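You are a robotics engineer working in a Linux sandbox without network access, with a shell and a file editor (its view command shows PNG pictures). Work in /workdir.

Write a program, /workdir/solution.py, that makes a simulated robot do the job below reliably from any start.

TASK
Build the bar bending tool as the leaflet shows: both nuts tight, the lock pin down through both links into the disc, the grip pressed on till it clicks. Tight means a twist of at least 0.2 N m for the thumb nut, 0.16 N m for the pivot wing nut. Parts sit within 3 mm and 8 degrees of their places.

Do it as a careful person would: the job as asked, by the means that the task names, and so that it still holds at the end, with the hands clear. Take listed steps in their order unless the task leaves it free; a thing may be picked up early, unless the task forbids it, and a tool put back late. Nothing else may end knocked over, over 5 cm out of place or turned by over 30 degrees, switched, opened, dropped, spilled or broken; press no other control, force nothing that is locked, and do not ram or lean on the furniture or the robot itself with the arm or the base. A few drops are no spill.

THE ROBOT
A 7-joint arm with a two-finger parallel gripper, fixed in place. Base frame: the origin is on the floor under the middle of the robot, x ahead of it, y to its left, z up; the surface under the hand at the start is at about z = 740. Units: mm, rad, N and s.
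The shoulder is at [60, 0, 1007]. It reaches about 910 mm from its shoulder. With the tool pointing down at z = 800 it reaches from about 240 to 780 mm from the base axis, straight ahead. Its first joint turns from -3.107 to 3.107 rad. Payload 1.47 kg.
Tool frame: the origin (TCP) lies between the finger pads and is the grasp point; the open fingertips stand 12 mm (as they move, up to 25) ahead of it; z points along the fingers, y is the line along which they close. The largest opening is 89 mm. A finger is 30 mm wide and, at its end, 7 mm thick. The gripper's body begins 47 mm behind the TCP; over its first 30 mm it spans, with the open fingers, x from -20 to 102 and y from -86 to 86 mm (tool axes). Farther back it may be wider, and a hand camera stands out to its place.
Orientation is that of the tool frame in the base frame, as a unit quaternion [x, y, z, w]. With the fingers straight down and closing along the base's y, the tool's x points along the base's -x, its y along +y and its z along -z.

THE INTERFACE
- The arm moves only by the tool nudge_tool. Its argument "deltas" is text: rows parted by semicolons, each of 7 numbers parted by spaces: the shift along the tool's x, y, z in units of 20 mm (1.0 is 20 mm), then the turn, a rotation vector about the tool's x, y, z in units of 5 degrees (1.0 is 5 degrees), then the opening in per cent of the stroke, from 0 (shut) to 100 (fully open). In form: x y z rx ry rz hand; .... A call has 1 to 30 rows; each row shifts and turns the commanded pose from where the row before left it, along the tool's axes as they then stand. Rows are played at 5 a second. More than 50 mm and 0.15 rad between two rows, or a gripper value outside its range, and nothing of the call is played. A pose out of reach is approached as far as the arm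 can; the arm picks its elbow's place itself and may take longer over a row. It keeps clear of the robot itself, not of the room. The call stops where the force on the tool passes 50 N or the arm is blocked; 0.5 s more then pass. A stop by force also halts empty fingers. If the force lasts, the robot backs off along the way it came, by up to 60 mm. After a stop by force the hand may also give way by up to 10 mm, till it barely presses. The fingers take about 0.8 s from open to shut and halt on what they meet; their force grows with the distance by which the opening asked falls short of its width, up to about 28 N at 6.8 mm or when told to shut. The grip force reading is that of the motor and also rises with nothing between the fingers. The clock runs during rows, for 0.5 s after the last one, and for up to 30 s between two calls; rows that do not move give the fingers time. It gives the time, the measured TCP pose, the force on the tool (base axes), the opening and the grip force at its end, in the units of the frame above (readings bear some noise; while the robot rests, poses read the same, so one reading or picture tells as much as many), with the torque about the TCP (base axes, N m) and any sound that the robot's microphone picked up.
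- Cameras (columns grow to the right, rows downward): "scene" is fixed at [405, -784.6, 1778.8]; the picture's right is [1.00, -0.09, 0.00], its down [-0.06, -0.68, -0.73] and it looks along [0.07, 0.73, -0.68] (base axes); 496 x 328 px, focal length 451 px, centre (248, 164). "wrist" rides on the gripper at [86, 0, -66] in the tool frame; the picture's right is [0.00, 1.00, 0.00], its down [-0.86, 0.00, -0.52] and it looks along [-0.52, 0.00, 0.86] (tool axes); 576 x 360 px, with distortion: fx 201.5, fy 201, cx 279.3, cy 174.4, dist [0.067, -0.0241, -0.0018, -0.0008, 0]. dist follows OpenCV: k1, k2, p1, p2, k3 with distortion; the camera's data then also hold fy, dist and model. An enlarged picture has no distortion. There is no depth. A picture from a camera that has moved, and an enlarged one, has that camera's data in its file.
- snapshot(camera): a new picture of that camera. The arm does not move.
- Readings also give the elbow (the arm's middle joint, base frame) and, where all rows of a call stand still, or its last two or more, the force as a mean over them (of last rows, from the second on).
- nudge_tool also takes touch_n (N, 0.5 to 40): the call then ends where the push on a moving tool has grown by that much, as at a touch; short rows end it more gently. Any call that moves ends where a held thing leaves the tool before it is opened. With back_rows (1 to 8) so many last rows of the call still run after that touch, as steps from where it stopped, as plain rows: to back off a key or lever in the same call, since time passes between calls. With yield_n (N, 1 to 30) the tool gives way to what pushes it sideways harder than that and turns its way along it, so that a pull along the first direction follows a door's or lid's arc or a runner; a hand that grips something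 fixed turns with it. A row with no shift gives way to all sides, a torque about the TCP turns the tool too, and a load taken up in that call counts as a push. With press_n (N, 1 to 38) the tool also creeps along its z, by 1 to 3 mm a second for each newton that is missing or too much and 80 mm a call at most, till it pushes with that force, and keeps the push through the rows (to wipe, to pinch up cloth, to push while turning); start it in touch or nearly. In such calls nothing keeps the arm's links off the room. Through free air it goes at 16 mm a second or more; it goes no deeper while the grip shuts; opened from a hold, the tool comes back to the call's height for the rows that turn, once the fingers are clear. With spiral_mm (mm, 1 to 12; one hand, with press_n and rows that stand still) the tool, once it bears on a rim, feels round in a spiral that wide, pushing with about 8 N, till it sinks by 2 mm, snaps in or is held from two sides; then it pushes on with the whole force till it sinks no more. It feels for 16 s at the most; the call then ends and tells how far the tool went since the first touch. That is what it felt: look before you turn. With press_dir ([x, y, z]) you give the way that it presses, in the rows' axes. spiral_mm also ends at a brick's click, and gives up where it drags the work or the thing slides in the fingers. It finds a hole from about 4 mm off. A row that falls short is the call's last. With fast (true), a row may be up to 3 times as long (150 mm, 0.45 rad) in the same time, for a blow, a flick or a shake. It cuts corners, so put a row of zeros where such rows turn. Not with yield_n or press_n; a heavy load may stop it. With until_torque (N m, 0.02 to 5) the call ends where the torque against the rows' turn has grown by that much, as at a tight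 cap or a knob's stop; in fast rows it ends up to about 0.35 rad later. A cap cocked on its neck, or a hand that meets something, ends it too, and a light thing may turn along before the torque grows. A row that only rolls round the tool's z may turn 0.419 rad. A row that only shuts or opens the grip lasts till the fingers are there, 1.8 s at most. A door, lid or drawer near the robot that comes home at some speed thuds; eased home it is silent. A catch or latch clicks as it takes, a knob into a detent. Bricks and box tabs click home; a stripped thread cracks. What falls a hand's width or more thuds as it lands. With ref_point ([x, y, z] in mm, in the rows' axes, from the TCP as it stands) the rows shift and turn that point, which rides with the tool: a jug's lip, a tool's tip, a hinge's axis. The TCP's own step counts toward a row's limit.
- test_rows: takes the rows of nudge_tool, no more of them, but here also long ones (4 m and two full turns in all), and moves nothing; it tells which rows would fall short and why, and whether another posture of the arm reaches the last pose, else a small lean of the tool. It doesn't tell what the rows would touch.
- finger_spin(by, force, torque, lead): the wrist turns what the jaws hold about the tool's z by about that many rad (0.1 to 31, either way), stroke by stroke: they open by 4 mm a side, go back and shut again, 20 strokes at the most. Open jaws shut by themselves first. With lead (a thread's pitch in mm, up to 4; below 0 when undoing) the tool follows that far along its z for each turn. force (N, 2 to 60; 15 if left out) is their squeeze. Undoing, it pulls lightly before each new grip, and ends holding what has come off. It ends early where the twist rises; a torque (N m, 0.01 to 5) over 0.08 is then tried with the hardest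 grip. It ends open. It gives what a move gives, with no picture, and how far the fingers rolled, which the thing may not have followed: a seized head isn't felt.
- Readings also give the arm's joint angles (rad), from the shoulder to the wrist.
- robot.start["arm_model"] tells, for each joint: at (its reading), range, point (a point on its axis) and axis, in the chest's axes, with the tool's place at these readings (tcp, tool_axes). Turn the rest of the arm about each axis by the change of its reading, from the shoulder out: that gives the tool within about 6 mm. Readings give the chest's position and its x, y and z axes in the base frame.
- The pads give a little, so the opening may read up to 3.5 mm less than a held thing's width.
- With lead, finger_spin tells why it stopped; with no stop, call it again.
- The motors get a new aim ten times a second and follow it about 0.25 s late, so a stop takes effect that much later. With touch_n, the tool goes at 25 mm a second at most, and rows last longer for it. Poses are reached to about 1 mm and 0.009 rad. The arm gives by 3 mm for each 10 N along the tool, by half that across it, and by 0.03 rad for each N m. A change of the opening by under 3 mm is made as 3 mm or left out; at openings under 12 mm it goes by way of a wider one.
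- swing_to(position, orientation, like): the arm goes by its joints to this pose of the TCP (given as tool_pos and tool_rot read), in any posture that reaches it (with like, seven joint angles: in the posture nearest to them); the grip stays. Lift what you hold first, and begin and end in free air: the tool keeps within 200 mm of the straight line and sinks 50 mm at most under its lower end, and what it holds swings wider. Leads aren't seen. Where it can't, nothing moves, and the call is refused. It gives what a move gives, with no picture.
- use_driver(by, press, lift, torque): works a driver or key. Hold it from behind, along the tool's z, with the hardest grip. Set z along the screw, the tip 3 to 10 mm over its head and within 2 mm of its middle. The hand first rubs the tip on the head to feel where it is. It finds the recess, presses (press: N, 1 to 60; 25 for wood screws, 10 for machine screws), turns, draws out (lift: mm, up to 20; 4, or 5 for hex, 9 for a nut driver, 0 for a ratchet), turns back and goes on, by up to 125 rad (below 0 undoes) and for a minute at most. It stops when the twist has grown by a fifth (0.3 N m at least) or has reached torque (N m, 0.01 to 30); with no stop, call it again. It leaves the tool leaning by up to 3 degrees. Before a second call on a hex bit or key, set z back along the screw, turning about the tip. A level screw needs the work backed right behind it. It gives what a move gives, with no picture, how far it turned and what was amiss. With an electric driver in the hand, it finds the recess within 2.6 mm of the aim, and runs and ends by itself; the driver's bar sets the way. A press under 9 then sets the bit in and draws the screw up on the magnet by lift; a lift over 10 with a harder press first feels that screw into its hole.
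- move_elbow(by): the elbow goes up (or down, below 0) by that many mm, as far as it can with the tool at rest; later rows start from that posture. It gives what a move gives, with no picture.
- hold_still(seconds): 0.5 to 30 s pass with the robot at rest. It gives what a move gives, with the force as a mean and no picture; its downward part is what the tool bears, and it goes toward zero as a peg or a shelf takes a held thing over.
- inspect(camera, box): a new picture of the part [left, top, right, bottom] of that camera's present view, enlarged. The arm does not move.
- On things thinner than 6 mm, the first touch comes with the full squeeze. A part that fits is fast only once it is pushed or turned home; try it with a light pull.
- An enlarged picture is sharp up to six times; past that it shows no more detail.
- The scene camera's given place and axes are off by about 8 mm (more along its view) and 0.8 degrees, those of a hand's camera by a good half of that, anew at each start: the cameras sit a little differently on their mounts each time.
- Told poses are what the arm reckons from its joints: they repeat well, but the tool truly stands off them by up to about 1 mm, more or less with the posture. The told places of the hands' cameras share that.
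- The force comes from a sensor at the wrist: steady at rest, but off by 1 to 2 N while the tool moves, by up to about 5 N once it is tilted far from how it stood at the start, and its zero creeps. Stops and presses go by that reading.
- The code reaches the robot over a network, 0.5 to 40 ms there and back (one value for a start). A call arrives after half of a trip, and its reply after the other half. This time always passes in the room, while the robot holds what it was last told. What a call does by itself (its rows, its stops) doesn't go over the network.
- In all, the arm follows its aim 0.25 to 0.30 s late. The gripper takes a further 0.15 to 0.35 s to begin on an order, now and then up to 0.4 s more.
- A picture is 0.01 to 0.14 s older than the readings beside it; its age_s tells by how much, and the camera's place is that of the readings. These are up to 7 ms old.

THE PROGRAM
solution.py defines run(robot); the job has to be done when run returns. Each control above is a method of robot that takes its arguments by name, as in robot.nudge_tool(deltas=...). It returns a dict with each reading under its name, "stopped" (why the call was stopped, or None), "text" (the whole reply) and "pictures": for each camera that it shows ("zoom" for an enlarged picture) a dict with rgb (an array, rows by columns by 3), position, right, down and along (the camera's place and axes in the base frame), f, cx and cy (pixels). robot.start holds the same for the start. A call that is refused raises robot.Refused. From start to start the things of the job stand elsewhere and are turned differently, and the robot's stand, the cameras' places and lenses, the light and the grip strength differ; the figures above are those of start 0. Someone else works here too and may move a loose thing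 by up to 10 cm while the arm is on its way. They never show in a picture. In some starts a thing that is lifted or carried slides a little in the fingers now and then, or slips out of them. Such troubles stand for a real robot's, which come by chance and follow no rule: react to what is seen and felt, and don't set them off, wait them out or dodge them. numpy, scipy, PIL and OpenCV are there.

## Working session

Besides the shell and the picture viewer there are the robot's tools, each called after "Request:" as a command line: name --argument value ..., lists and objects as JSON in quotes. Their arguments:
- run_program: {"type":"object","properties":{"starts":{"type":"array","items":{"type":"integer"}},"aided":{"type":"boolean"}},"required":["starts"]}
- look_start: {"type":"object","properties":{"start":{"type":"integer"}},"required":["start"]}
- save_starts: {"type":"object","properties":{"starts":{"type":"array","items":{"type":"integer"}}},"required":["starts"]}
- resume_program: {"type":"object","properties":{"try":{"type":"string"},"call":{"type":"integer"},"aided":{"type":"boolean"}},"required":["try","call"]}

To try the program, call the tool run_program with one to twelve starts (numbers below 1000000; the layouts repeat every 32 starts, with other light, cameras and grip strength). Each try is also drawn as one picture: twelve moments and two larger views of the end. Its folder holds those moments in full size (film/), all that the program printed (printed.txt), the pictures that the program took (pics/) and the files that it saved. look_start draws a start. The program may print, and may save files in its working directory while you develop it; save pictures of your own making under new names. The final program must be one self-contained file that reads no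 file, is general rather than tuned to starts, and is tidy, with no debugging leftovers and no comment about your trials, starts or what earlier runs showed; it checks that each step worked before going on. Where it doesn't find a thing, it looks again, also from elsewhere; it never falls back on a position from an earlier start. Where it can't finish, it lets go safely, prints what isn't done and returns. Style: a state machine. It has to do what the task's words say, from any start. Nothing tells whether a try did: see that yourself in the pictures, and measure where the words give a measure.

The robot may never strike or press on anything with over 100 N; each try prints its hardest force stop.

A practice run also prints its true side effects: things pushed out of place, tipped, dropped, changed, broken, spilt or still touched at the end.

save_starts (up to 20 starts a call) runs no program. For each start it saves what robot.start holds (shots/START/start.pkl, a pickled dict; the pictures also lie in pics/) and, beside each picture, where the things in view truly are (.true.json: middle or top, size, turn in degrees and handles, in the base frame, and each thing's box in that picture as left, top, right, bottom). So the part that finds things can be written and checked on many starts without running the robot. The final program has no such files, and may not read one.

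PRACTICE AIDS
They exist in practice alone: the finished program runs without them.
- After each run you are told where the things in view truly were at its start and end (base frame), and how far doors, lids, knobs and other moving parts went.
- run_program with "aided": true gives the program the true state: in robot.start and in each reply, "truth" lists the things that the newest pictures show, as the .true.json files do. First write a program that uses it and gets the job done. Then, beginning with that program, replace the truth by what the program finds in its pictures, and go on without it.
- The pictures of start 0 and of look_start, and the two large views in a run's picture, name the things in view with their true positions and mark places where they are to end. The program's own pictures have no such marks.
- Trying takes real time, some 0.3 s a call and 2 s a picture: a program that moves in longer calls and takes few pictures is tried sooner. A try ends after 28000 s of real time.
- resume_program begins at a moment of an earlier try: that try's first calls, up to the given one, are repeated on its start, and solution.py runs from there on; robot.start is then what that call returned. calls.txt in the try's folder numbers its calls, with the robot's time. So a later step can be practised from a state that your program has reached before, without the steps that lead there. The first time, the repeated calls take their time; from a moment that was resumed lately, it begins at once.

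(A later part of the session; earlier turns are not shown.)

```bash
cd /workdir && ls && cat mk.sh && cat dev/tail.py && wc -l src/*.py && cat src/p1_geom.py
```

```text
dev
mk.sh
pics
runs
shots
solution.py
src
start0
tmp
#!/bin/bash
# mk.sh STOP [run call]
cd /workdir; cat src/p*.py $X dev/tail.py > solution.py; echo "_STOP=${1:-99}; _FROM=('$2',${3:-0})" >> solution.py; python3 -B -c "import solution"


# ---- development harness
import os as _os, pickle as _pk, time as _time, traceback as _tb
class _Rec:
    def __init__(s,robot):
        s.r=robot; s.start=robot.start; s.Refused=robot.Refused; s.log=[]; s.n=0; s.f=open('trace.txt','w'); s.t=0
    def __getattr__(s,name):
        def call(**k):
            try: r=getattr(s.r,name)(**k)
            except s.Refused as e:
                s.log.append((name,k,str(e))); s.f.write(f'   REFUSED {name} {e}\n'); raise
            c=dict(r); c['pictures']={}
            for cam,p in (r.get('pictures') or {}).items():
                s.n+=1; c['pictures'][cam]={**p,'rgb':f'{s.n:03d}_{cam}.png'}
            s.log.append((name,k,c))
            if 'tool_pos' in r:
                s.t=r['time_s']
                extra=[l for l in r['text'].split('\n') if l.split(':')[0] not in ('time_s','tool_pos','tool_rot','contact_force','ft_torque','width','finger_force','joint angles','elbow','chest position','chest axes') and not l.startswith('joints allow')]
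                o={a:(round(b,2) if isinstance(b,float) else b) for a,b in k.items() if a not in('deltas','press_dir')}
                s.f.write(f"   {len(s.log)+s.first} t{r['time_s']} {name[:6]} n{k.get('deltas','').count(';')+1} {o or ''} p{r['tool_pos']} F{r['contact_force']} T{r['ft_torque']} w{r['width']}/{r['finger_force']} j7 {r['joint angles'][6]} {' | '.join(l for l in extra if not l.startswith('mean force'))}\n".replace(": the force on the tool changed by as much as was asked"," TOUCH").replace("; the commanded pose now lies on the row's line, as far along as the tool got","").replace(', ',',').replace("'",''))
            else: s.f.write(f'   {len(s.log)+s.first} pic {s.n}\n')
            s.f.flush()
            return r
        return call
_run=run
_rec=None
_SH={**{k:v.shape for k,v in KINDS.items()},'base':BASE,'rack':RACK,'leaflet':LEAFLET,'wall':WALL,**{'K'+k:v for k,v in KINDS.items()},**{f'S{i}':s for i,s in enumerate(STEPS)}}
def _plain(o):
    for k,v in _SH.items():
        if o is v: return ('ref',k)
    if isinstance(o,Thing): return ('thing',o.name,_plain(o.shape),o.pose,o.score)
    if isinstance(o,Shape): return ('shape',o.prisms[0].half)
    if isinstance(o,Plan): return ('plan',{k:_plain(v) for k,v in vars(o).items()})
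    if isinstance(o,list): return ('list',[_plain(x) for x in o])
    if isinstance(o,(int,float,np.ndarray,np.floating,str,dict,type(None))): return ('val',o)
    return None
def _unplain(p):
    if p[0]=='ref': return _SH[p[1]]
    if p[0]=='thing': return Thing(p[1],_unplain(p[2]),p[3],p[4])
    if p[0]=='shape': return Shape(block('black',2*p[1][0],2*p[1][1],0,30))
    if p[0]=='plan': return Plan(**{k:_unplain(v) for k,v in p[1].items()})
    if p[0]=='list': return [_unplain(x) for x in p[1] if x]
    return p[1]
def dbg(*a,hook=None):
    with np.printoptions(precision=2,suppress=True,linewidth=200):
        _rec.f.write(' '.join(f'{x:.2f}' if isinstance(x,(float,np.floating)) else str(x) for x in a)+(f' @{len(_rec.log)+_rec.first}' if hook else '')+'\n'); _rec.f.flush()
    if hook:
        job=hook[0]
        _rec.states[len(_rec.log)+_rec.first]=[{k:_plain(v) for k,v in vars(o).items()} for o in (job,job.arm,job.bench)]+[hook[1].name]
        if job.done>=_STOP or _os.path.exists('/workdir/STOP'): raise KeyboardInterrupt
def run(robot):
    global _rec
    _rec=_Rec(robot); _rec.states={}; _rec.first=0; t=_time.time(); c=_time.process_time()
    try:
        if 'wrist' not in (robot.start.get('pictures') or {}):
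            _rec.first=_FROM[1]
            saved=_pk.load(open(f'/workdir/runs/{_FROM[0]}/states.pkl','rb'))[_FROM[1]]
            _rec.start={**saved[1]['reply'][1],'pictures':{'wrist':saved[1]['lens'][1]}}
            job=Job(_rec)
            for o,d in zip((job,job.arm,job.bench),saved):
                for k,v in d.items():
                    if v: setattr(o,k,_unplain(v))
            job.run(State[saved[3]])
        else: _run(_rec)
    except KeyboardInterrupt: pass
    except Exception:
        dbg(_tb.format_exc()); print(_tb.format_exc()[-200:])
    finally:
        _pk.dump((_rec.start,_rec.log),open('log.pkl','wb')); _pk.dump(_rec.states,open('states.pkl','wb'))
        dbg('real',_time.time()-t,'cpu',_time.process_time()-c,'pics',_rec.n)
  262 src/p1_geom.py
  215 src/p2_models.py
  134 src/p3_fit.py
  162 src/p4_see.py
  183 src/p5_arm.py
  143 src/p6_bench.py
   89 src/p7_plan.py
  162 src/p8_job.py
 1350 total
"""Builds the bar bending tool of the leaflet. Lengths are in mm, angles in rad, poses are 4 x 4 matrices."""
from dataclasses import dataclass
from enum import Enum, auto
from functools import cached_property, lru_cache
from itertools import product

import cv2
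import numpy as np
from scipy.spatial.transform import Rotation

DEG = np.pi / 180
TABLE_Z = 740.0
SHOULDER = np.array([60.0, 0.0, 1007.0])
X, Y, Z = np.eye(3)


# ---------------------------------------------------------------- poses

def shift(x, y=None, z=None):
    pose = np.eye(4)
    pose[:3, 3] = x if y is None else (x, y, z)
    return pose


def turn(rotvec):
    pose = np.eye(4)
    pose[:3, :3] = cv2.Rodrigues(np.asarray(rotvec, float))[0]
    return pose


def frame(origin, y_axis, z_axis):
    pose = shift(origin)
    pose[:3, :3] = np.column_stack([np.cross(y_axis, z_axis), y_axis, z_axis])
    return pose


def inverse(pose):
    back = np.eye(4)
    back[:3, :3] = pose[:3, :3].T
    back[:3, 3] = -pose[:3, 3] @ pose[:3, :3]
    return back


def apply(pose, points):
    return np.asarray(points, float) @ pose[:3, :3].T + pose[:3, 3]


def about(point, rotvec):
    return shift(point) @ turn(rotvec) @ shift(-np.asarray(point))


def raised(pose, height):
    return shift(0, 0, height) @ pose


def rotvec_of(pose):
    return Rotation.from_matrix(pose[:3, :3]).as_rotvec()


def norm(vectors):
    return np.linalg.norm(vectors, axis=-1)


def unit(vectors):
    return vectors / np.maximum(norm(vectors), 1e-9)[..., None]


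def heading(vector):
    return np.arctan2(vector[1], vector[0])


def level(angle):
    return np.array([np.cos(angle), np.sin(angle), 0.0])


def wrap(angle, period=2 * np.pi):
    return (angle + period / 2) % period - period / 2


# ---------------------------------------------------------------- solids

@dataclass(eq=False)
class Prism:
    """A box with rounded upright edges (a cylinder if fully rounded); without a colour it is a bore."""
    place: np.ndarray
    half: np.ndarray
    corner: float
    colour: str = None
    bevel: tuple = (0.0, 0.0)

    def ring(self, spacing):
        """Points round the cross-section, and their outward normals."""
        core = self.half[:2] - self.corner
        points, normals = [], []
        for k, signs in enumerate(((1, 1), (-1, 1), (-1, -1), (1, -1))):
            centre = np.r_[core * signs, 0.0]
            count = max(int(self.corner * np.pi / 2 / spacing + 0.37), 4 if self.corner > 2.9 else 0)
            for i in range(count):
                normals.append(level((k + (i + 0.5) / count) * np.pi / 2))
                points.append(centre + self.corner * normals[-1])
            length = 2 * core[k % 2]
            count = int(length / spacing + 0.77)
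            for i in range(count):
                normals.append(level((k + 1) * np.pi / 2))
                points.append(centre + self.corner * normals[-1] + level((k + 2) * np.pi / 2) * length * (i + 0.5) / count)
        return np.array(points), np.array(normals)

    @cached_property
    def hull(self):
        ring = self.ring(max(4.0, self.half.max() / 20))[0]
        ring = np.r_[ring, [self.half * (x, y, 0) for x in (-1, 1) for y in (-1, 1)]] if not self.corner else ring
        return apply(self.place, np.r_[ring - self.half * Z, ring + self.half * Z])

    def rims(self, spacing):
        """Rows of point, tangent and the normals of the two faces that meet there."""
        points, out = self.ring(spacing)
        along = np.cross(Z, out)
        out = out if self.colour else -out
        rows = []
        for side, bevel in zip((-1, 1), self.bevel):
            if bevel is None:
                continue
            end = np.tile(side * Z, (len(points), 1))
            rim = points + end * self.half[2]
            wall = out if self.colour else end
            slope = unit(wall + end)
            if bevel:
                rows.append(np.stack([rim - end * bevel, along, wall, slope], 1))
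            rows.append(np.stack([rim - out * bevel, along, slope if bevel else wall, end], 1))
        rows = np.concatenate(rows) @ self.place[:3, :3].T
        rows[:, 0] += self.place[:3, 3]
        return rows

    def uprights(self, directions, spacing):
        """Points on the upright lines that lie farthest out in the given level directions."""
        low, high = (side * (self.half[2] - (bevel or 0)) for side, bevel in zip((-1, 1), self.bevel))
        count = int((high - low) / spacing + 0.77)
        heights = low + (high - low) * (np.arange(count) + 0.5) / max(count, 1)
        feet = np.sign(directions) * np.r_[self.half[:2] - self.corner, 0] + self.corner * directions
        return apply(self.place, (feet[:, None] + heights[:, None] * Z).reshape(-1, 3))

    def flanks(self, eye, spacing):
        """Points on the two upright lines that bound the prism as seen from the eye."""
        eye = apply(inverse(self.place), eye)
        spread = np.arccos(min(1.0, self.corner / max(norm(eye[:2]), 1e-6)))
        sides = [level(heading(eye) + side * spread) for side in (-1, 1) if spread > 0.5]
        return self.uprights(np.reshape(sides, (-1, 3)), spacing)


def block(colour, length, width, z0, z1, x=0.0, y=0.0, corner=0.0, bevel=(0.0, 0.0), on=np.eye(4)):
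    return Prism(on @ shift(x, y, (z0 + z1) / 2), np.array([length, width, z1 - z0]) / 2, corner, colour, bevel)


def rod(colour, diameter, z0, z1, x=0.0, y=0.0, bevel=(0.0, 0.0)):
    return block(colour, diameter, diameter, z0, z1, x, y, diameter / 2, bevel)


def bore(diameter, z0, z1, x=0.0, y=0.0, bevel=(0.0, 0.0)):
    return rod(None, diameter, z0, z1, x, y, bevel)


class Shape:
    """Solids, each followed by its bores."""

    def __init__(self, *prisms, spacing=2.5):
        self.prisms = prisms
        self.solids = [prism for prism in prisms if prism.colour]
        self.spacing = spacing

    @cached_property
    def rims(self):
        return [prism.rims(self.spacing) for prism in self.prisms]

    @cached_property
    def skeleton(self):
        """Points along the edges of the solids, for clearance tests."""
        diagonals = np.array([level((k + 0.5) * np.pi / 2) for k in range(4)])
        points = []
        for prism in self.solids:
            spacing = max(3.5, prism.half.max() / 6)
            points += [prism.rims(spacing)[:, 0], prism.uprights(diagonals, spacing)]
        return np.concatenate(points)

    @cached_property
    def middle(self):
        return (self.skeleton.min(0) + self.skeleton.max(0)) / 2

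    @cached_property
    def radius(self):
        return norm(self.skeleton - self.middle).max()


@dataclass(eq=False)
class Thing:
    name: str
    shape: Shape
    pose: np.ndarray
    score: float = 0.0

    @property
    def middle(self):
        return apply(self.pose, self.shape.middle)

    @property
    def skeleton(self):
        return apply(self.pose, self.shape.skeleton)

    def at(self, pose):
        return Thing(self.name, self.shape, pose, self.score)


class Bodies:
    """The solids of several things, for distance and line-of-sight tests."""

    def __init__(self, things):
        solids = [(thing.pose @ prism.place, prism) for thing in things for prism in thing.shape.solids]
        places = np.reshape([place for place, _ in solids], (-1, 4, 4))
        self.axes, self.centres = places[:, :3, :3], places[:, None, :3, 3]
        self.half = np.reshape([prism.half for _, prism in solids], (-1, 1, 3))
        self.corner = np.reshape([prism.corner for _, prism in solids], (-1, 1))

    def distance(self, points):
        """Signed distance of each point from the nearest solid."""
        over = np.abs((points - self.centres) @ self.axes) - self.half
        x, y, z = over[..., 0] + self.corner, over[..., 1] + self.corner, over[..., 2]
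        side = np.hypot(np.maximum(x, 0), np.maximum(y, 0)) + np.minimum(np.maximum(x, y), 0) - self.corner
        whole = np.hypot(np.maximum(side, 0), np.maximum(z, 0)) + np.minimum(np.maximum(side, z), 0)
        return whole.min(0, initial=1e3)

    def crossed(self, points, eye, grow=0.0):
        """For each solid and point: does the line from the point to the eye pass through the solid?"""
        start, way = (points - self.centres) @ self.axes, (eye - points) @ self.axes + 1e-9
        near, far = (-self.half - grow - start) / way, (self.half + grow - start) / way
        enter, leave = np.minimum(near, far).max(-1), np.maximum(near, far).min(-1)
        radius = norm(self.half[..., :2] - self.corner[..., None]) + self.corner + grow * np.where(self.corner, 1, 1.5)
        a, b = (way[..., :2] ** 2).sum(-1), (start * way)[..., :2].sum(-1)
        square = b * b - a * ((start[..., :2] ** 2).sum(-1) - radius ** 2)
        root = np.sqrt(np.maximum(square, 0))
        enter, leave = np.maximum(enter, (-b - root) / a), np.minimum(leave, (root - b) / a)
        return (square > 0) & (np.maximum(enter, 0) < np.minimum(leave, 1))


def contour(thing, eye, others=()):
    """Points and tangents, in the thing's frame, of those of its edges that the eye sees."""
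    shape, local_eye = thing.shape, apply(inverse(thing.pose), eye)
    points, tangents, owners, owner = [], [], [], -1
    for prism, rims in zip(shape.prisms, shape.rims):
        owner += bool(prism.colour)
        sight = unit(local_eye - rims[:, 0])
        facing = rims[(rims[:, 2:] * sight[:, None]).sum(-1).max(1) > 0.08]
        flanks = prism.flanks(local_eye, shape.spacing) if prism.colour else np.zeros((0, 3))
        points += [facing[:, 0], flanks]
        tangents += [facing[:, 1], np.tile(prism.place[:3, 2], (len(flanks), 1))]
        owners += [owner] * (len(facing) + len(flanks))
    points, tangents = np.concatenate(points), np.concatenate(tangents)
    placed = apply(thing.pose, points)
    foreign = np.arange(len(shape.solids))[:, None] != np.array(owners)
    hidden = (Bodies([thing]).crossed(placed, eye, -0.1) & foreign).any(0)
    hidden |= Bodies(others).crossed(placed + 1.5 * unit(eye - placed), eye, 0.3).any(0)
    return points[~hidden], tangents[~hidden]
```

```bash
cd /workdir && cat src/p2_models.py
```

```text
# ---------------------------------------------------------------- the kit

STOP_HOLES = {angle: 58 * level(angle * DEG) for angle in (-45, 45, 90, 135, 180)}
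BASE = Shape(
    block("yellow", 275, 156, 0, 8, 52.5, bevel=(0, 1)),
    rod("blue", 150, 8, 24), bore(8.5, 8, 24, 66, bevel=(None, 0)),
    *(bore(10.5, 8, 24, x, y, (None, 0)) for x, y, _ in STOP_HOLES.values()),
    rod("steel", 14, 24, 72.5, bevel=(0, 2)), rod("steel", 7.9, 72.5, 85.5, bevel=(None, 1)),
    rod("steel", 8, 24, 59, -29, -50, (0, 1)), rod("steel", 8, 24, 40, 5, -50, (0, 1.5)),
    rod("steel", 14, 8, 30, 122, 54, (0, 2)), rod("steel", 14, 8, 30, 122, -54, (0, 2)),
    block("yellow", 20, 40, 8, 23.8, 122), block("yellow", 16, 40, 8, 31.8, 176), spacing=4)
RACK = Shape(block("black", 244, 36, 0, 18), *(bore(10.7, 4, 18, 40 * k - 100, bevel=(None, 0)) for k in range(6)), spacing=4)
LEAFLET = Shape(block("white", 420, 299, 0, 2, y=149.5, on=turn(62 * DEG * X)), block("white", 420, 186, 0, 2, y=97), spacing=8)
WALL = Shape(block("white", 3000, 100, 0, 1200, y=245))

FLIP, ON_SIDE, ON_END = turn(np.pi * X), turn(np.pi / 2 * X), turn(np.pi / 2 * Y)
UPRIGHT = np.eye(4)


@dataclass
class Hold:
    """Where the pads can meet a part from both sides, given as points midway between them."""
    points: np.ndarray
    width: float
    across: np.ndarray
    cost: float = 0.0


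def round_hold(diameter, *stretches):
    return [Hold(np.outer(np.concatenate([np.arange(z0, z1, 0.5) for z0, z1 in stretches]), Z), diameter, Y)]


def flat_hold(width, across, centre, size, cost=0.0):
    """Two flat faces of the given size: along the first and the second of the axes that lie in them."""
    axes = [axis for axis in (X, Y, Z) if not axis @ across]
    offsets = np.array(list(product(*(np.arange(0.5 - length / 2, length / 2) for length in size))))
    return [Hold(centre + offsets @ axes, width, side * across, cost) for side in (1, -1)]


@dataclass(eq=False)
class Kind:
    """A sort of part. It looks the same 'folds' times in a turn (0: round), and upside down if 'flips'."""
    name: str
    shape: Shape
    colours: tuple
    holds: list
    lies: tuple = (UPRIGHT, ON_END)
    folds: int = 0
    flips: bool = True

    @cached_property
    def rests(self):
        """Its poses on a level top at z = 0, with its middle over the origin; the usual one first."""
        poses = [lie @ shift(-self.shape.middle) for lie in self.lies]
        return [raised(pose, -apply(pose, self.shape.skeleton)[:, 2].min()) for pose in poses]

    @cached_property
    def twins(self):
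        """The turns that leave it looking the same, apart from those of a round part about its axis."""
        folds = max(self.folds, 1)
        overs = [UPRIGHT] + [about(self.shape.middle * Z, np.pi * X)] * self.flips
        return [turn(2 * np.pi * k / folds * Z) @ over for k in range(folds) for over in overs]

    @property
    def height(self):
        return 2 * self.shape.middle[2]


def ring_shape(colour, diameter, height, hole, bevel=0.8):
    return Shape(rod(colour, diameter, 0, height, bevel=(bevel, bevel)), bore(hole, 0, height, bevel=(1, 1)), spacing=2)


def former_shape(diameter, flange):
    return Shape(rod("steel", diameter, 0, flange, bevel=(0.8, 0)), bore(14.6, 0, 24, bevel=(1, None)),
                 rod("steel", diameter, 24 - flange, 24, bevel=(0, 0.8)), bore(14.6, 0, 24, bevel=(None, 1)))


def wing(side):
    upright = shift(0, 2.25, 0) @ ON_SIDE
    return block("steel", 19, 10.6, 0, 4.5, corner=3.5, on=upright @ shift(13.9 * side, 12.8, 0) @ turn(57 * side * DEG * Z))


SQUARE_FORMER = Kind("square former", Shape(block("steel", 34, 34, 0, 24, corner=2), bore(14.7, 0, 24)), ("steel",),
                     flat_hold(34, Y, (0, 0, 12), (30, 24)), folds=4)
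SMALL_FORMER = Kind("small former", former_shape(36, 8.8), ("steel",), round_hold(36, (1, 8), (16, 23)))
LARGE_FORMER = Kind("large former", former_shape(48, 8.2), ("steel",), round_hold(48, (1, 8), (16, 23)))
ANVIL = Kind("anvil block", Shape(block("green", 64, 24, 0, 22, corner=2), bore(8.8, 0, 22, -17), bore(8.8, 0, 22, 17)),
             ("green",), flat_hold(24, Y, (0, 0, 11), (30, 22)) + flat_hold(22, Z, (0, 0, 11), (24, 24), 1),
             (UPRIGHT, ON_SIDE, ON_END), folds=2)
THUMB_NUT = Kind("thumb nut", Shape(rod("brass", 14, 0, 5.7, bevel=(0, None)), bore(8.5, 0, 17, bevel=(0.5, None)),
                                    rod("brass", 26, 5.7, 17), bore(8.5, 0, 17, bevel=(None, 0.5)), spacing=2),
                 ("brass",), round_hold(26, (6, 17)), (UPRIGHT, FLIP, ON_END), flips=False)
STOP_PIN = Kind("plain stop pin", Shape(rod("steel", 10, 0, 54, bevel=(1.7, 1.7)), spacing=2), ("steel",),
                round_hold(10, (28, 52)))
STOP_ROLLER = Kind("stop roller", ring_shape("black", 24, 26, 10.6), ("black",), round_hold(24, (1, 25)))
LINK = Kind("lever link", Shape(block("red", 154, 28, 0, 8, 62, corner=8), bore(14.4, 0, 8), bore(8.6, 0, 8, 66),
                                *(bore(10.4, 0, 8, x) for x in (45, 96, 124))),
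            ("red",), [hold for x in (70, 55, 85, 40) for hold in flat_hold(28, Y, (x, 0, 4), (30, 8), abs(x - 65) / 15)],
            (UPRIGHT,), folds=1)
SHOULDERED_PIN = Kind("shouldered pin", Shape(rod("steel", 10, 0, 7.5, bevel=(1.65, 0)), rod("steel", 10, 31.5, 39, bevel=(0, 1.65)),
                                              rod("steel", 14, 7.5, 31.5, bevel=(0.4, 0.4)), spacing=2),
                      ("steel",), round_hold(14, (8, 31)))
PRESSURE_ROLLER = Kind("pressure roller", ring_shape("brass", 30, 23.5, 14.6), ("brass",), round_hold(30, (1, 22.5)))
HANDLE = Kind("lever handle", Shape(block("red", 56, 24, 0, 23.6, 14), bore(14.5, 0, 23.6), bore(14.5, 0, 23.6, 28),
                                    block("red", 82, 19.8, 0, 9.8, 83), rod("steel", 14, 9.8, 62, 110, bevel=(0, 2))),
              ("red",), flat_hold(24, Y, (27, 0, 12), (30, 23)) + flat_hold(23.6, Z, (27, 0, 11.8), (30, 24), 1),
              (UPRIGHT, ON_SIDE, inverse(ON_SIDE)), folds=1, flips=False)
WASHER = Kind("thrust washer", ring_shape("brass", 28, 8, 14.6, 0.6), ("brass",), round_hold(28, (1, 7.5)))
WING_NUT = Kind("wing nut", Shape(rod("steel", 17.6, 0, 12, bevel=(0.5, 0.8)), bore(8.5, 0, 12, bevel=(0.6, 0.6)),
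                                  wing(1), wing(-1), spacing=2),
                ("steel",), flat_hold(17.6, Y, (0, 0, 6), (1, 11)) + flat_hold(40, X, (0, 0, 16), (4, 5), 1),
                (UPRIGHT, FLIP, turn(115 * DEG * X), ON_SIDE), folds=2, flips=False)
LOCK_PIN = Kind("lock pin", Shape(rod("steel", 8, 0, 53, bevel=(1.8, None)), rod("red", 14, 53, 58, bevel=(0, None)),
                                  rod("red", 20, 58, 72, bevel=(1.5, 2.5)), spacing=2),
                ("red",), round_hold(20, (59.5, 69.5)), (turn(84.2 * DEG * Y), FLIP), flips=False)
GRIP = Kind("grip", Shape(rod("black", 26, 0, 52), bore(14.6, 0, 52, bevel=(1.2, None)), rod("black", 26, 52, 62, bevel=(None, 2.6))),
            ("black",), round_hold(26, (26, 59)), (ON_END, UPRIGHT, FLIP), flips=False)


@dataclass(eq=False)
class Step:
    """A part's seat in the base's frame, and the heights over it at which it meets a pin or a hole."""
    kind: Kind
    seat: tuple
    entries: tuple
    torque: float = 0.0

    @property
    def on_lever(self):
        return self.seat[1] == 0


STEPS = (
    Step(SQUARE_FORMER, (122, -54, 8), (22,)),
    Step(SMALL_FORMER, (122, 54, 8), (22,)),
    Step(ANVIL, (-12, -50, 24), (35, 16)),
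    Step(THUMB_NUT, (-29, -50, 46), (13,), torque=0.2),
    Step(STOP_PIN, STOP_HOLES[135] + 8 * Z, (16,)),
    Step(STOP_PIN, STOP_HOLES[-45] + 8 * Z, (16,)),
    Step(STOP_ROLLER, STOP_HOLES[135] + 24 * Z, (38,)),
    Step(STOP_ROLLER, STOP_HOLES[-45] + 24 * Z, (38,)),
    Step(LINK, (0, 0, 24), (61.5, 48.5)),
    Step(LARGE_FORMER, (0, 0, 32), (53.5, 40.5)),
    Step(SHOULDERED_PIN, (45, 0, 24.5), (7.5,)),
    Step(SHOULDERED_PIN, (96, 0, 24.5), (7.5,)),
    Step(SHOULDERED_PIN, (124, 0, 24.5), (7.5,)),
    Step(PRESSURE_ROLLER, (45, 0, 32), (31.5, 24)),
    Step(HANDLE, (96, 0, 32), (31.5, 24)),
    Step(LINK, (0, 0, 56), (29.5, 16.5, 7.5)),
    Step(WASHER, (0, 0, 64), (21.5, 8.5)),
    Step(WING_NUT, (0, 0, 72.5), (13,), torque=0.16),
    Step(LOCK_PIN, (66, 0, 11), (53, 21, 13)),
    Step(GRIP, (206, 0, 42), (52,)),
)
KINDS = {step.kind.name: step.kind for step in STEPS}


# ---------------------------------------------------------------- the robot's own shape and reach

FULL_OPENING = 88.7
CAMERA_MOUNT = frame((86.3, 0, -66.3), unit(np.array([-0.856, 0, -0.517])), unit(np.array([-0.517, 0, 0.856])))


def fingertip(width):
    """How far the fingertips stand ahead of the TCP at this opening."""
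    return np.sqrt(55 ** 2 - (width / 2 - 8.9) ** 2) - 30.0


@lru_cache(maxsize=None)
def hand_shape(width, whole=True):
    tip, inner, prisms = fingertip(width), width / 2, []
    for side in (UPRIGHT, turn(np.pi * Z)):
        prisms += [block("black", 30, 7, tip - 17, tip, y=inner + 3.5, on=side),
                   block("black", 30, 12, tip - 42, tip - 17, y=inner + 6, on=side),
                   block("black", 33, 15, tip - 54, tip - 41, y=inner + 8.5, on=side),
                   block("black", 30, 48, -9, 6, y=24, on=side @ shift(0, inner + 10, tip - 48) @ turn(-40 * DEG * X))]
    if whole:
        prisms += [block("white", 66, 108, -150, -47, corner=12), block("black", 22, max(132, width + 84), -90, -50),
                   block("black", 30, 38, -120, -68, -45), block("black", 40, 44, -102, -55, 89),
                   block("black", 60, 16, -140, -80, 60), rod("white", 96, -300, -150)]
    return Shape(*prisms)


def azimuth(point):
    return heading(np.asarray(point) - SHOULDER)


def tool_pose(point, twist=0.0, tilt=np.zeros(3)):
    """Fingers down, the camera turned by 'twist' from the side away from the robot, and then tilted."""
    return shift(point) @ turn(tilt) @ turn((azimuth(point) + twist) * Z) @ FLIP


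def twist_and_tilt(pose):
    axis = np.cross(-Z, pose[:3, 2])
    tilt = unit(axis) * np.arctan2(norm(axis), -pose[2, 2])
    return wrap(heading((turn(-tilt) @ pose)[:3, 0]) - azimuth(pose[:3, 3])), tilt


def posture(poses):
    """For tool poses, with the elbow up: is each within easy reach, where is the wrist, how lies the forearm."""
    point, finger = poses[..., :3, 3] - SHOULDER, poses[..., :3, 2]
    forearm = unit(point * (1, 1, 0))
    for _ in range(6):
        offset = unit(forearm - finger * (forearm * finger).sum(-1, keepdims=True))
        wrist = point - 247 * finger - 76 * offset
        span = np.maximum(norm(wrist), 1.0)
        pitch = np.arcsin(wrist[..., 2] / span) - 0.2225 - np.arccos(
            np.clip((351.2 ** 2 + span ** 2 - 297.7 ** 2) / (702.4 * span), -1, 1))
        forearm = unit(wrist * (1, 1, 0)) * np.cos(pitch)[..., None] + np.sin(pitch)[..., None] * Z
    bend, roll = (forearm * offset).sum(-1), (offset * poses[..., :3, 0]).sum(-1)
    ahead = (wrist * unit(point * (1, 1, 0))).sum(-1)
    easy = (span < 640) & (ahead > 105) & (bend > 0.3) & (roll > np.cos(160 * DEG))
    return easy, wrist + SHOULDER, forearm
```

```bash
cd /workdir && cat src/p3_fit.py src/p4_see.py
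```

```text
# ---------------------------------------------------------------- pictures and edge fitting

def sample(image, pixels):
    """Values of the image at pixel places; zero outside it."""
    flat = (pixels - 0.5).astype(np.float32).reshape(len(pixels), -1, 2)
    return cv2.remap(image, flat, None, cv2.INTER_LINEAR).reshape(pixels.shape[:-1] + image.shape[2:])


def camera_pose(picture):
    along = unit(np.asarray(picture["along"], float))
    return frame(picture["position"], unit(np.cross(along, picture["right"])), along)


class View:
    """An undistorted picture with its camera; 'blinds' are things that ride in front of the lens."""

    def __init__(self, picture, correction=np.eye(4), blinds=()):
        self.rgb = np.asarray(picture["rgb"])
        self.pose = camera_pose(picture) @ correction
        self.eye = self.pose[:3, 3]
        self.focal, self.centre = picture["f"], np.array([picture["cx"], picture["cy"]])
        self.size = np.array(self.rgb.shape[1::-1])
        self.blinds = list(blinds)

    def pixels(self, points):
        local = (points - self.eye) @ self.pose[:3, :3]
        return self.centre + self.focal * local[..., :2] / np.maximum(local[..., 2:], 1.0)

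    def rays(self, pixels):
        return (pixels - self.centre) / self.focal @ self.pose[:3, :2].T + self.pose[:3, 2]

    def at_height(self, pixels, z):
        rays = self.rays(pixels)
        return self.eye + rays * (z - self.eye[2]) / np.minimum(rays[..., 2:], -0.02)

    def holds(self, pixels, margin=3):
        return ((pixels > margin) & (pixels < self.size - margin)).all(-1)

    def scale(self, point):
        return self.focal / max((point - self.eye) @ self.pose[:3, 2], 1.0)

    @cached_property
    def slopes(self):
        """Colour gradients along columns and rows, in units of the picture's grain."""
        smooth = cv2.GaussianBlur(self.rgb.astype(np.float32), (0, 0), 1.0)
        across, down = cv2.Sobel(smooth, -1, 1, 0) / 8, cv2.Sobel(smooth, -1, 0, 1) / 8
        grain = 0.5 + 2.0 * np.median(norm(across[::3, ::3]))
        return across / grain, down / grain

    @cached_property
    def ridges(self):
        """How surely each pixel lies on a sharp edge, not on a soft shadow."""
        strength = np.hypot(*map(norm, self.slopes))
        sharp = cv2.morphologyEx(strength, cv2.MORPH_TOPHAT, np.ones((5, 5)))
        return sharp ** 2 / (sharp ** 2 + 9)

    def edge_strength(self, pixels, normals):
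        across, down = (sample(slope, pixels) for slope in self.slopes)
        nx, ny = normals[..., :1], normals[..., 1:]
        return np.maximum(norm(across * nx + down * ny) - norm(across * ny - down * nx), 0)


class Trace:
    """The edges of one thing that one view shows."""

    def __init__(self, view, thing, others):
        points, tangents = contour(thing, view.eye, [*others, *view.blinds])
        seen = view.holds(view.pixels(apply(thing.pose, points)))
        self.view, self.points = view, points[seen]
        self.scale = view.scale(thing.middle)
        way = unit(view.pixels(apply(thing.pose, self.points + 0.01 * tangents[seen])) - self.pixels(thing.pose))
        self.normals = way[:, ::-1] * (1, -1)

    def pixels(self, pose):
        return self.view.pixels(apply(pose, self.points))

    def match(self, pose, reach):
        """Distance in pixels from each point to the picture's edge beside it, and the trust in that edge."""
        if not len(self.points):
            return np.zeros(0), np.zeros(0)
        reach = max(reach * self.scale, 0.9)
        steps = np.arange(-int(2.5 * reach + 2), int(2.5 * reach + 2) + 1)
        normals = self.normals[:, None]
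        strength = self.view.edge_strength(self.pixels(pose)[:, None] + steps[:, None] * normals, normals)
        before, here, after = strength[:, :-2], strength[:, 1:-1], strength[:, 2:]
        offsets = steps[1:-1] + np.clip((after - before) / np.maximum(4 * here - 2 * before - 2 * after, 1e-6), -0.5, 0.5)
        trust = ((here > before) & (here >= after)) * here ** 2 / (here ** 2 + 2) * np.exp(-0.5 * (offsets / reach) ** 2)
        best = np.arange(len(trust)), trust.argmax(1)
        return offsets[best], trust[best]


def adjust(views, thing, poses_for, spread, others=(), reaches=(2.0, 1.0, 0.5, 0.25)):
    """Finds the numbers for which poses_for(numbers), one pose a view, lays the thing's edges on the pictures'.

    Returns them with the share of edges that the pictures bear out."""
    numbers, spread = np.zeros(len(spread)), np.asarray(spread, float)
    for reach in reaches:
        poses = poses_for(numbers)
        traces = [Trace(view, thing.at(pose), others) for view, pose in zip(views, poses)]
        scales = np.concatenate([np.full(len(trace.points), trace.scale) for trace in traces])
        if len(scales) < 8:
            return numbers, 0.0

        def along_normals(poses):
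            return np.concatenate([(t.pixels(pose) * t.normals).sum(1) for t, pose in zip(traces, poses)]) / scales

        here = along_normals(poses)
        slope = np.stack([(along_normals(poses_for(numbers + 1e-3 * step)) - here) / 1e-3 for step in np.diag(spread)], 1)
        for _ in range(4):
            offsets, trust = np.concatenate([t.match(pose, reach) for t, pose in zip(traces, poses_for(numbers))], 1)
            weighted = slope.T * trust / (0.6 + reach) ** 2
            numbers = numbers + spread * np.linalg.solve(
                weighted @ slope + np.eye(len(spread)), weighted @ (offsets / scales) - numbers / spread)
    return numbers, float(trust.mean())


def refine(views, thing, spread, others=(), reaches=(2.0, 1.0, 0.5, 0.25), axes=None):
    """Fits a thing's pose; spread is the doubt in three shifts and three turns, in the given axes."""
    axes = shift(thing.middle) if axes is None else axes
    spread = np.asarray(spread, float)
    basis, rest = np.eye(6)[spread > 0], inverse(axes) @ thing.pose

    def poses_for(numbers):
        change = numbers @ basis
        return [axes @ shift(change[:3]) @ turn(change[3:]) @ rest] * len(views)

    numbers, support = adjust(views, thing, poses_for, spread[spread > 0], others, reaches)
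    return thing.at(poses_for(numbers)[0]), support


def on_the_level(spread, thing):
    return spread, spread, 0, 0, 0, spread / thing.shape.radius


# ---------------------------------------------------------------- colours and blobs

def colour_masks(view):
    """Sorts the pixels by their colour, judged against that of the bench top."""
    logs = np.log(cv2.GaussianBlur(view.rgb.astype(np.float32), (0, 0), 1.2) + 6)
    tones = np.stack([logs[..., 0] - logs[..., 1], logs[..., 1] - logs[..., 2], logs.max(-1)], -1)
    woody = ((tones > (0.05, 0.0, 4.2)) & (tones < (0.45, 0.5, 5.55))).all(-1)
    bench = np.median(tones[woody], 0) if woody.mean() > 0.05 else np.array([0.2, 0.17, 5.2])
    red, yellow, light = np.moveaxis(tones - bench, -1, 0)
    tests = {"red": (red > 0.25) & (yellow < 0.7 * red),
             "brass": (yellow > 0.3) & (red > -0.3),
             "green": (red < -0.42) & (yellow > -0.17),
             "blue": (red < -0.42) & (yellow < -0.17),
             "black": light < -0.85,
             "steel": (red + yellow < -0.13) | (red < -0.12)}
    masks, free = {}, np.ones(red.shape, bool)
    for name, test in tests.items():
        masks[name], free = test & free, free & ~test
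    masks["bench"] = free | masks["steel"] & spread_smoothly(view, free)
    masks["white"] = (red < -0.07) & (light > -0.15) & ~masks["blue"]
    return masks


def disc(radius):
    return cv2.getStructuringElement(cv2.MORPH_ELLIPSE, (2 * round(radius) + 1,) * 2)


def spread_smoothly(view, mask):
    """The wide regions without an edge that belong in good part to the mask; this takes in its glare."""
    smooth = cv2.erode((np.hypot(*map(norm, view.slopes)) < 4).astype(np.uint8), disc(3))
    labels = cv2.connectedComponents(smooth)[1]
    sizes, shared = np.bincount(labels.ravel()), np.bincount(labels.ravel(), mask.ravel())
    return cv2.dilate(smooth * ((shared > 0.15 * sizes) & (sizes > 2000))[labels], disc(5)) > 0


def find_pattern(view, centre, reach, z, pattern):
    """Level poses near the centre at which pattern(x, y), weights for some colours, agrees with the view; the best first."""
    cell, masks = 4.0, colour_masks(view)
    span, own = np.arange(-reach - 250, reach + 251, cell), np.arange(-248, 249, cell)
    ground = np.stack([*np.meshgrid(span + centre[0], span + centre[1]), np.full((len(span),) * 2, z)], -1)
    plans = {name: sample(mask.astype(np.float32), view.pixels(ground)) for name, mask in masks.items()}
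    (x, y), finds = np.meshgrid(own, own), []
    for angle in np.arange(0, 360, 4) * DEG:
        weights = pattern(x * np.cos(angle) + y * np.sin(angle), y * np.cos(angle) - x * np.sin(angle))
        score = sum(cv2.matchTemplate(plans[name], weight.astype(np.float32), cv2.TM_CCORR) / weight[weight > 0].sum()
                    for name, weight in weights.items()) / len(weights)
        row, column = np.add(np.unravel_index(score.argmax(), score.shape), len(own) // 2)
        finds.append((score.max(), shift(*ground[row, column, :2], TABLE_Z) @ turn(angle * Z)))
    scores = np.array([score for score, _ in finds])
    peaks = scores >= np.max([np.roll(scores, steps) for steps in range(-4, 5)], 0)
    return [finds[k][1] for k in np.argsort(-scores) if peaks[k] and scores[k] > max(0.2, 0.6 * scores.max())][:4]


def base_pattern(x, y):
    disc, plate, around = np.hypot(x, y) < 75, (abs(x - 52) < 137) & (abs(y) < 78), (abs(x - 52) < 165) & (abs(y) < 105)
    return {"blue": 1.5 * disc - 0.5 * around, "brass": 1.5 * (plate & ~disc) - 0.5 * around}


def leaflet_pattern(x, y):
    sheet, around = (abs(x) < 212) & (abs(y - 20) < 20), (abs(x) < 245) & (abs(y + 10) < 30)
    return {"white": 1.0 * sheet - (around & ~sheet), "bench": 1.0 * (around & ~sheet) - sheet}


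def rack_pattern(x, y):
    return {"black": 2.0 * ((abs(x) < 124) & (abs(y) < 20)) - ((abs(x) < 144) & (abs(y) < 40))}


def silhouette(view, things, grow=0.0):
    mask = np.zeros(view.rgb.shape[:2], np.uint8)
    for thing in things:
        for prism in thing.shape.solids:
            points = apply(thing.pose, prism.hull)
            points = points[(points - view.eye) @ view.pose[:3, 2] > 10]
            if len(points):
                cv2.fillConvexPoly(mask, cv2.convexHull(view.pixels(points).astype(np.int32)), 1)
    return cv2.dilate(mask, disc(grow)).astype(bool)


class Blob:
    """A patch of a picture that no known thing explains."""

    def __init__(self, view, mask, masks, hidden):
        self.view, self.mask = view, mask
        self.pixels = np.argwhere(mask)[:, ::-1] + 0.5
        ground = view.at_height(self.pixels, TABLE_Z + 15)
        axes = np.linalg.eigh(np.cov(ground.T))[1]
        low, high = (ground @ axes).min(0), (ground @ axes).max(0)
        self.middle, self.size, self.heading = axes @ (low + high) / 2, np.sort((high - low)[1:]), heading(axes[:, 2])
        self.ground = ground
        self.colours = {name for name in ("red", "brass", "green") if masks[name][mask].mean() > 0.17} or {"steel", "black"}
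        self.whole = view.holds(self.pixels).all() and not (mask & hidden).any()

    def share_under(self, things):
        return silhouette(self.view, things, 2.5 * self.view.scale(self.middle))[self.mask].mean()


def find_blobs(view, known):
    """The unexplained patches on the bench top, the largest first."""
    masks, scale = colour_masks(view), view.scale(view.at_height(view.size / 2, TABLE_Z))
    top = cv2.morphologyEx(masks["bench"].astype(np.uint8), cv2.MORPH_OPEN, disc(8 * scale))
    if not top.any():
        return []
    cv2.fillConvexPoly(top, cv2.convexHull(cv2.findNonZero(top)), 1)
    odd = cv2.erode(top, disc(3 * scale)) & ~masks["bench"] & ~silhouette(view, known, 4 * scale) & ~silhouette(view, view.blinds, 8)
    odd = cv2.morphologyEx(cv2.morphologyEx(odd, cv2.MORPH_OPEN, disc(1.2 * scale)), cv2.MORPH_CLOSE, disc(2 * scale))
    count, labels = cv2.connectedComponents(cv2.dilate(odd, disc(2.5 * scale)))
    patches = sorted(((labels == k) & (odd > 0) for k in range(1, count)), key=np.sum, reverse=True)
    hidden = silhouette(view, view.blinds, 11)
    blobs = [Blob(view, patch, masks, hidden) for patch in patches if patch.sum() > 50 * scale ** 2]
    return [blob for blob in blobs if blob.size[0] > 7]


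def guesses(blob, kind, ground):
    """Poses in which a part of this kind, resting at that height, might show as the blob; each with its chance."""
    for rank, rest in enumerate(kind.rests):
        length, width, height = np.ptp(apply(rest, kind.shape.skeleton), axis=0)
        plan, standing = np.sort([length, width]), abs(rest[2, 2]) > 0.99
        shares = np.array([[0.55], [0.95]]) if plan[1] < 100 else np.array([[0.2], [0.55]])
        low, high = blob.view.at_height(blob.view.pixels(blob.middle), ground + shares * height)
        smear = 2.5 * norm((high - low)[:2])
        if (blob.size > 1.15 * plan + smear + 6).any() or (blob.size < 0.75 * plan - 14).any():
            continue
        chance = 0.85 if rank or kind is STOP_PIN else 1.0
        if standing and not kind.folds:
            angles = [0.0]
        elif plan[1] < 45:
            angles = np.arange(0, 360 / (kind.folds if standing else 1 + kind.flips), 22.5) * DEG
        else:
            angles = blob.heading + (width > length) * np.pi / 2 + np.add.outer((0, np.pi), np.arange(-18, 19, 9) / plan[1])
        for angle, centre in product(np.ravel(angles), (low, high) if smear > 8 else ((low + high) / 2,)):
            yield chance, Thing(kind.name, kind.shape, shift(*centre[:2], ground) @ turn(angle * Z) @ rest)


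def edges_explained(view, part, others):
    """The share of the picture's sharp edges on the part that are edges of the part."""
    trace, lines = Trace(view, part, others), np.zeros(view.rgb.shape[:2], np.uint8)
    half = 1.4 * trace.scale * trace.normals[:, None, ::-1] * ((1, -1), (-1, 1))
    cv2.polylines(lines, (trace.pixels(part.pose)[:, None] + half).astype(np.int32), False, 1, round(3 + 0.6 * trace.scale))
    weights = view.ridges * silhouette(view, [part], 3 * trace.scale)
    return (weights * lines).sum() / (weights.sum() + 1)


def identify(blob, close_view, kinds, others, ground=TABLE_Z):
    """The part that explains the blob best, with its score; None if no kind comes into question."""
    def tried(chance, part, view, spread, reaches):
        part, support = refine([view], part, on_the_level(spread, part), others, reaches)
        if view is close_view:
            support = np.sqrt(support * edges_explained(view, part, others))
        part.score = chance * support * blob.share_under([part]) ** 2
        return chance, part

    rough = [tried(chance, part, blob.view, 6, (4, 2, 1)) for kind in kinds if blob.colours & set(kind.colours)
             for chance, part in guesses(blob, kind, ground)]
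    distinct = []
    for chance, part in sorted(rough, key=lambda trial: -trial[1].score):
        if not any(part.name == other.name and norm(part.skeleton - other.skeleton).max() < 3 for _, other in distinct):
            distinct.append((chance, part))
    fine = [tried(chance, part, close_view, 2, (1.2, 0.6, 0.35))[1] for chance, part in distinct[:6]]
    dbg('  blob', blob.middle[:2].round(), blob.size.round(), *blob.colours, [f'{p.name}/{p.pose[2, 2]:.0f} {p.score:.2f}' for p in sorted(fine, key=lambda p: -p.score)[:3]])
    return max(fine, key=lambda part: part.score, default=None)
```

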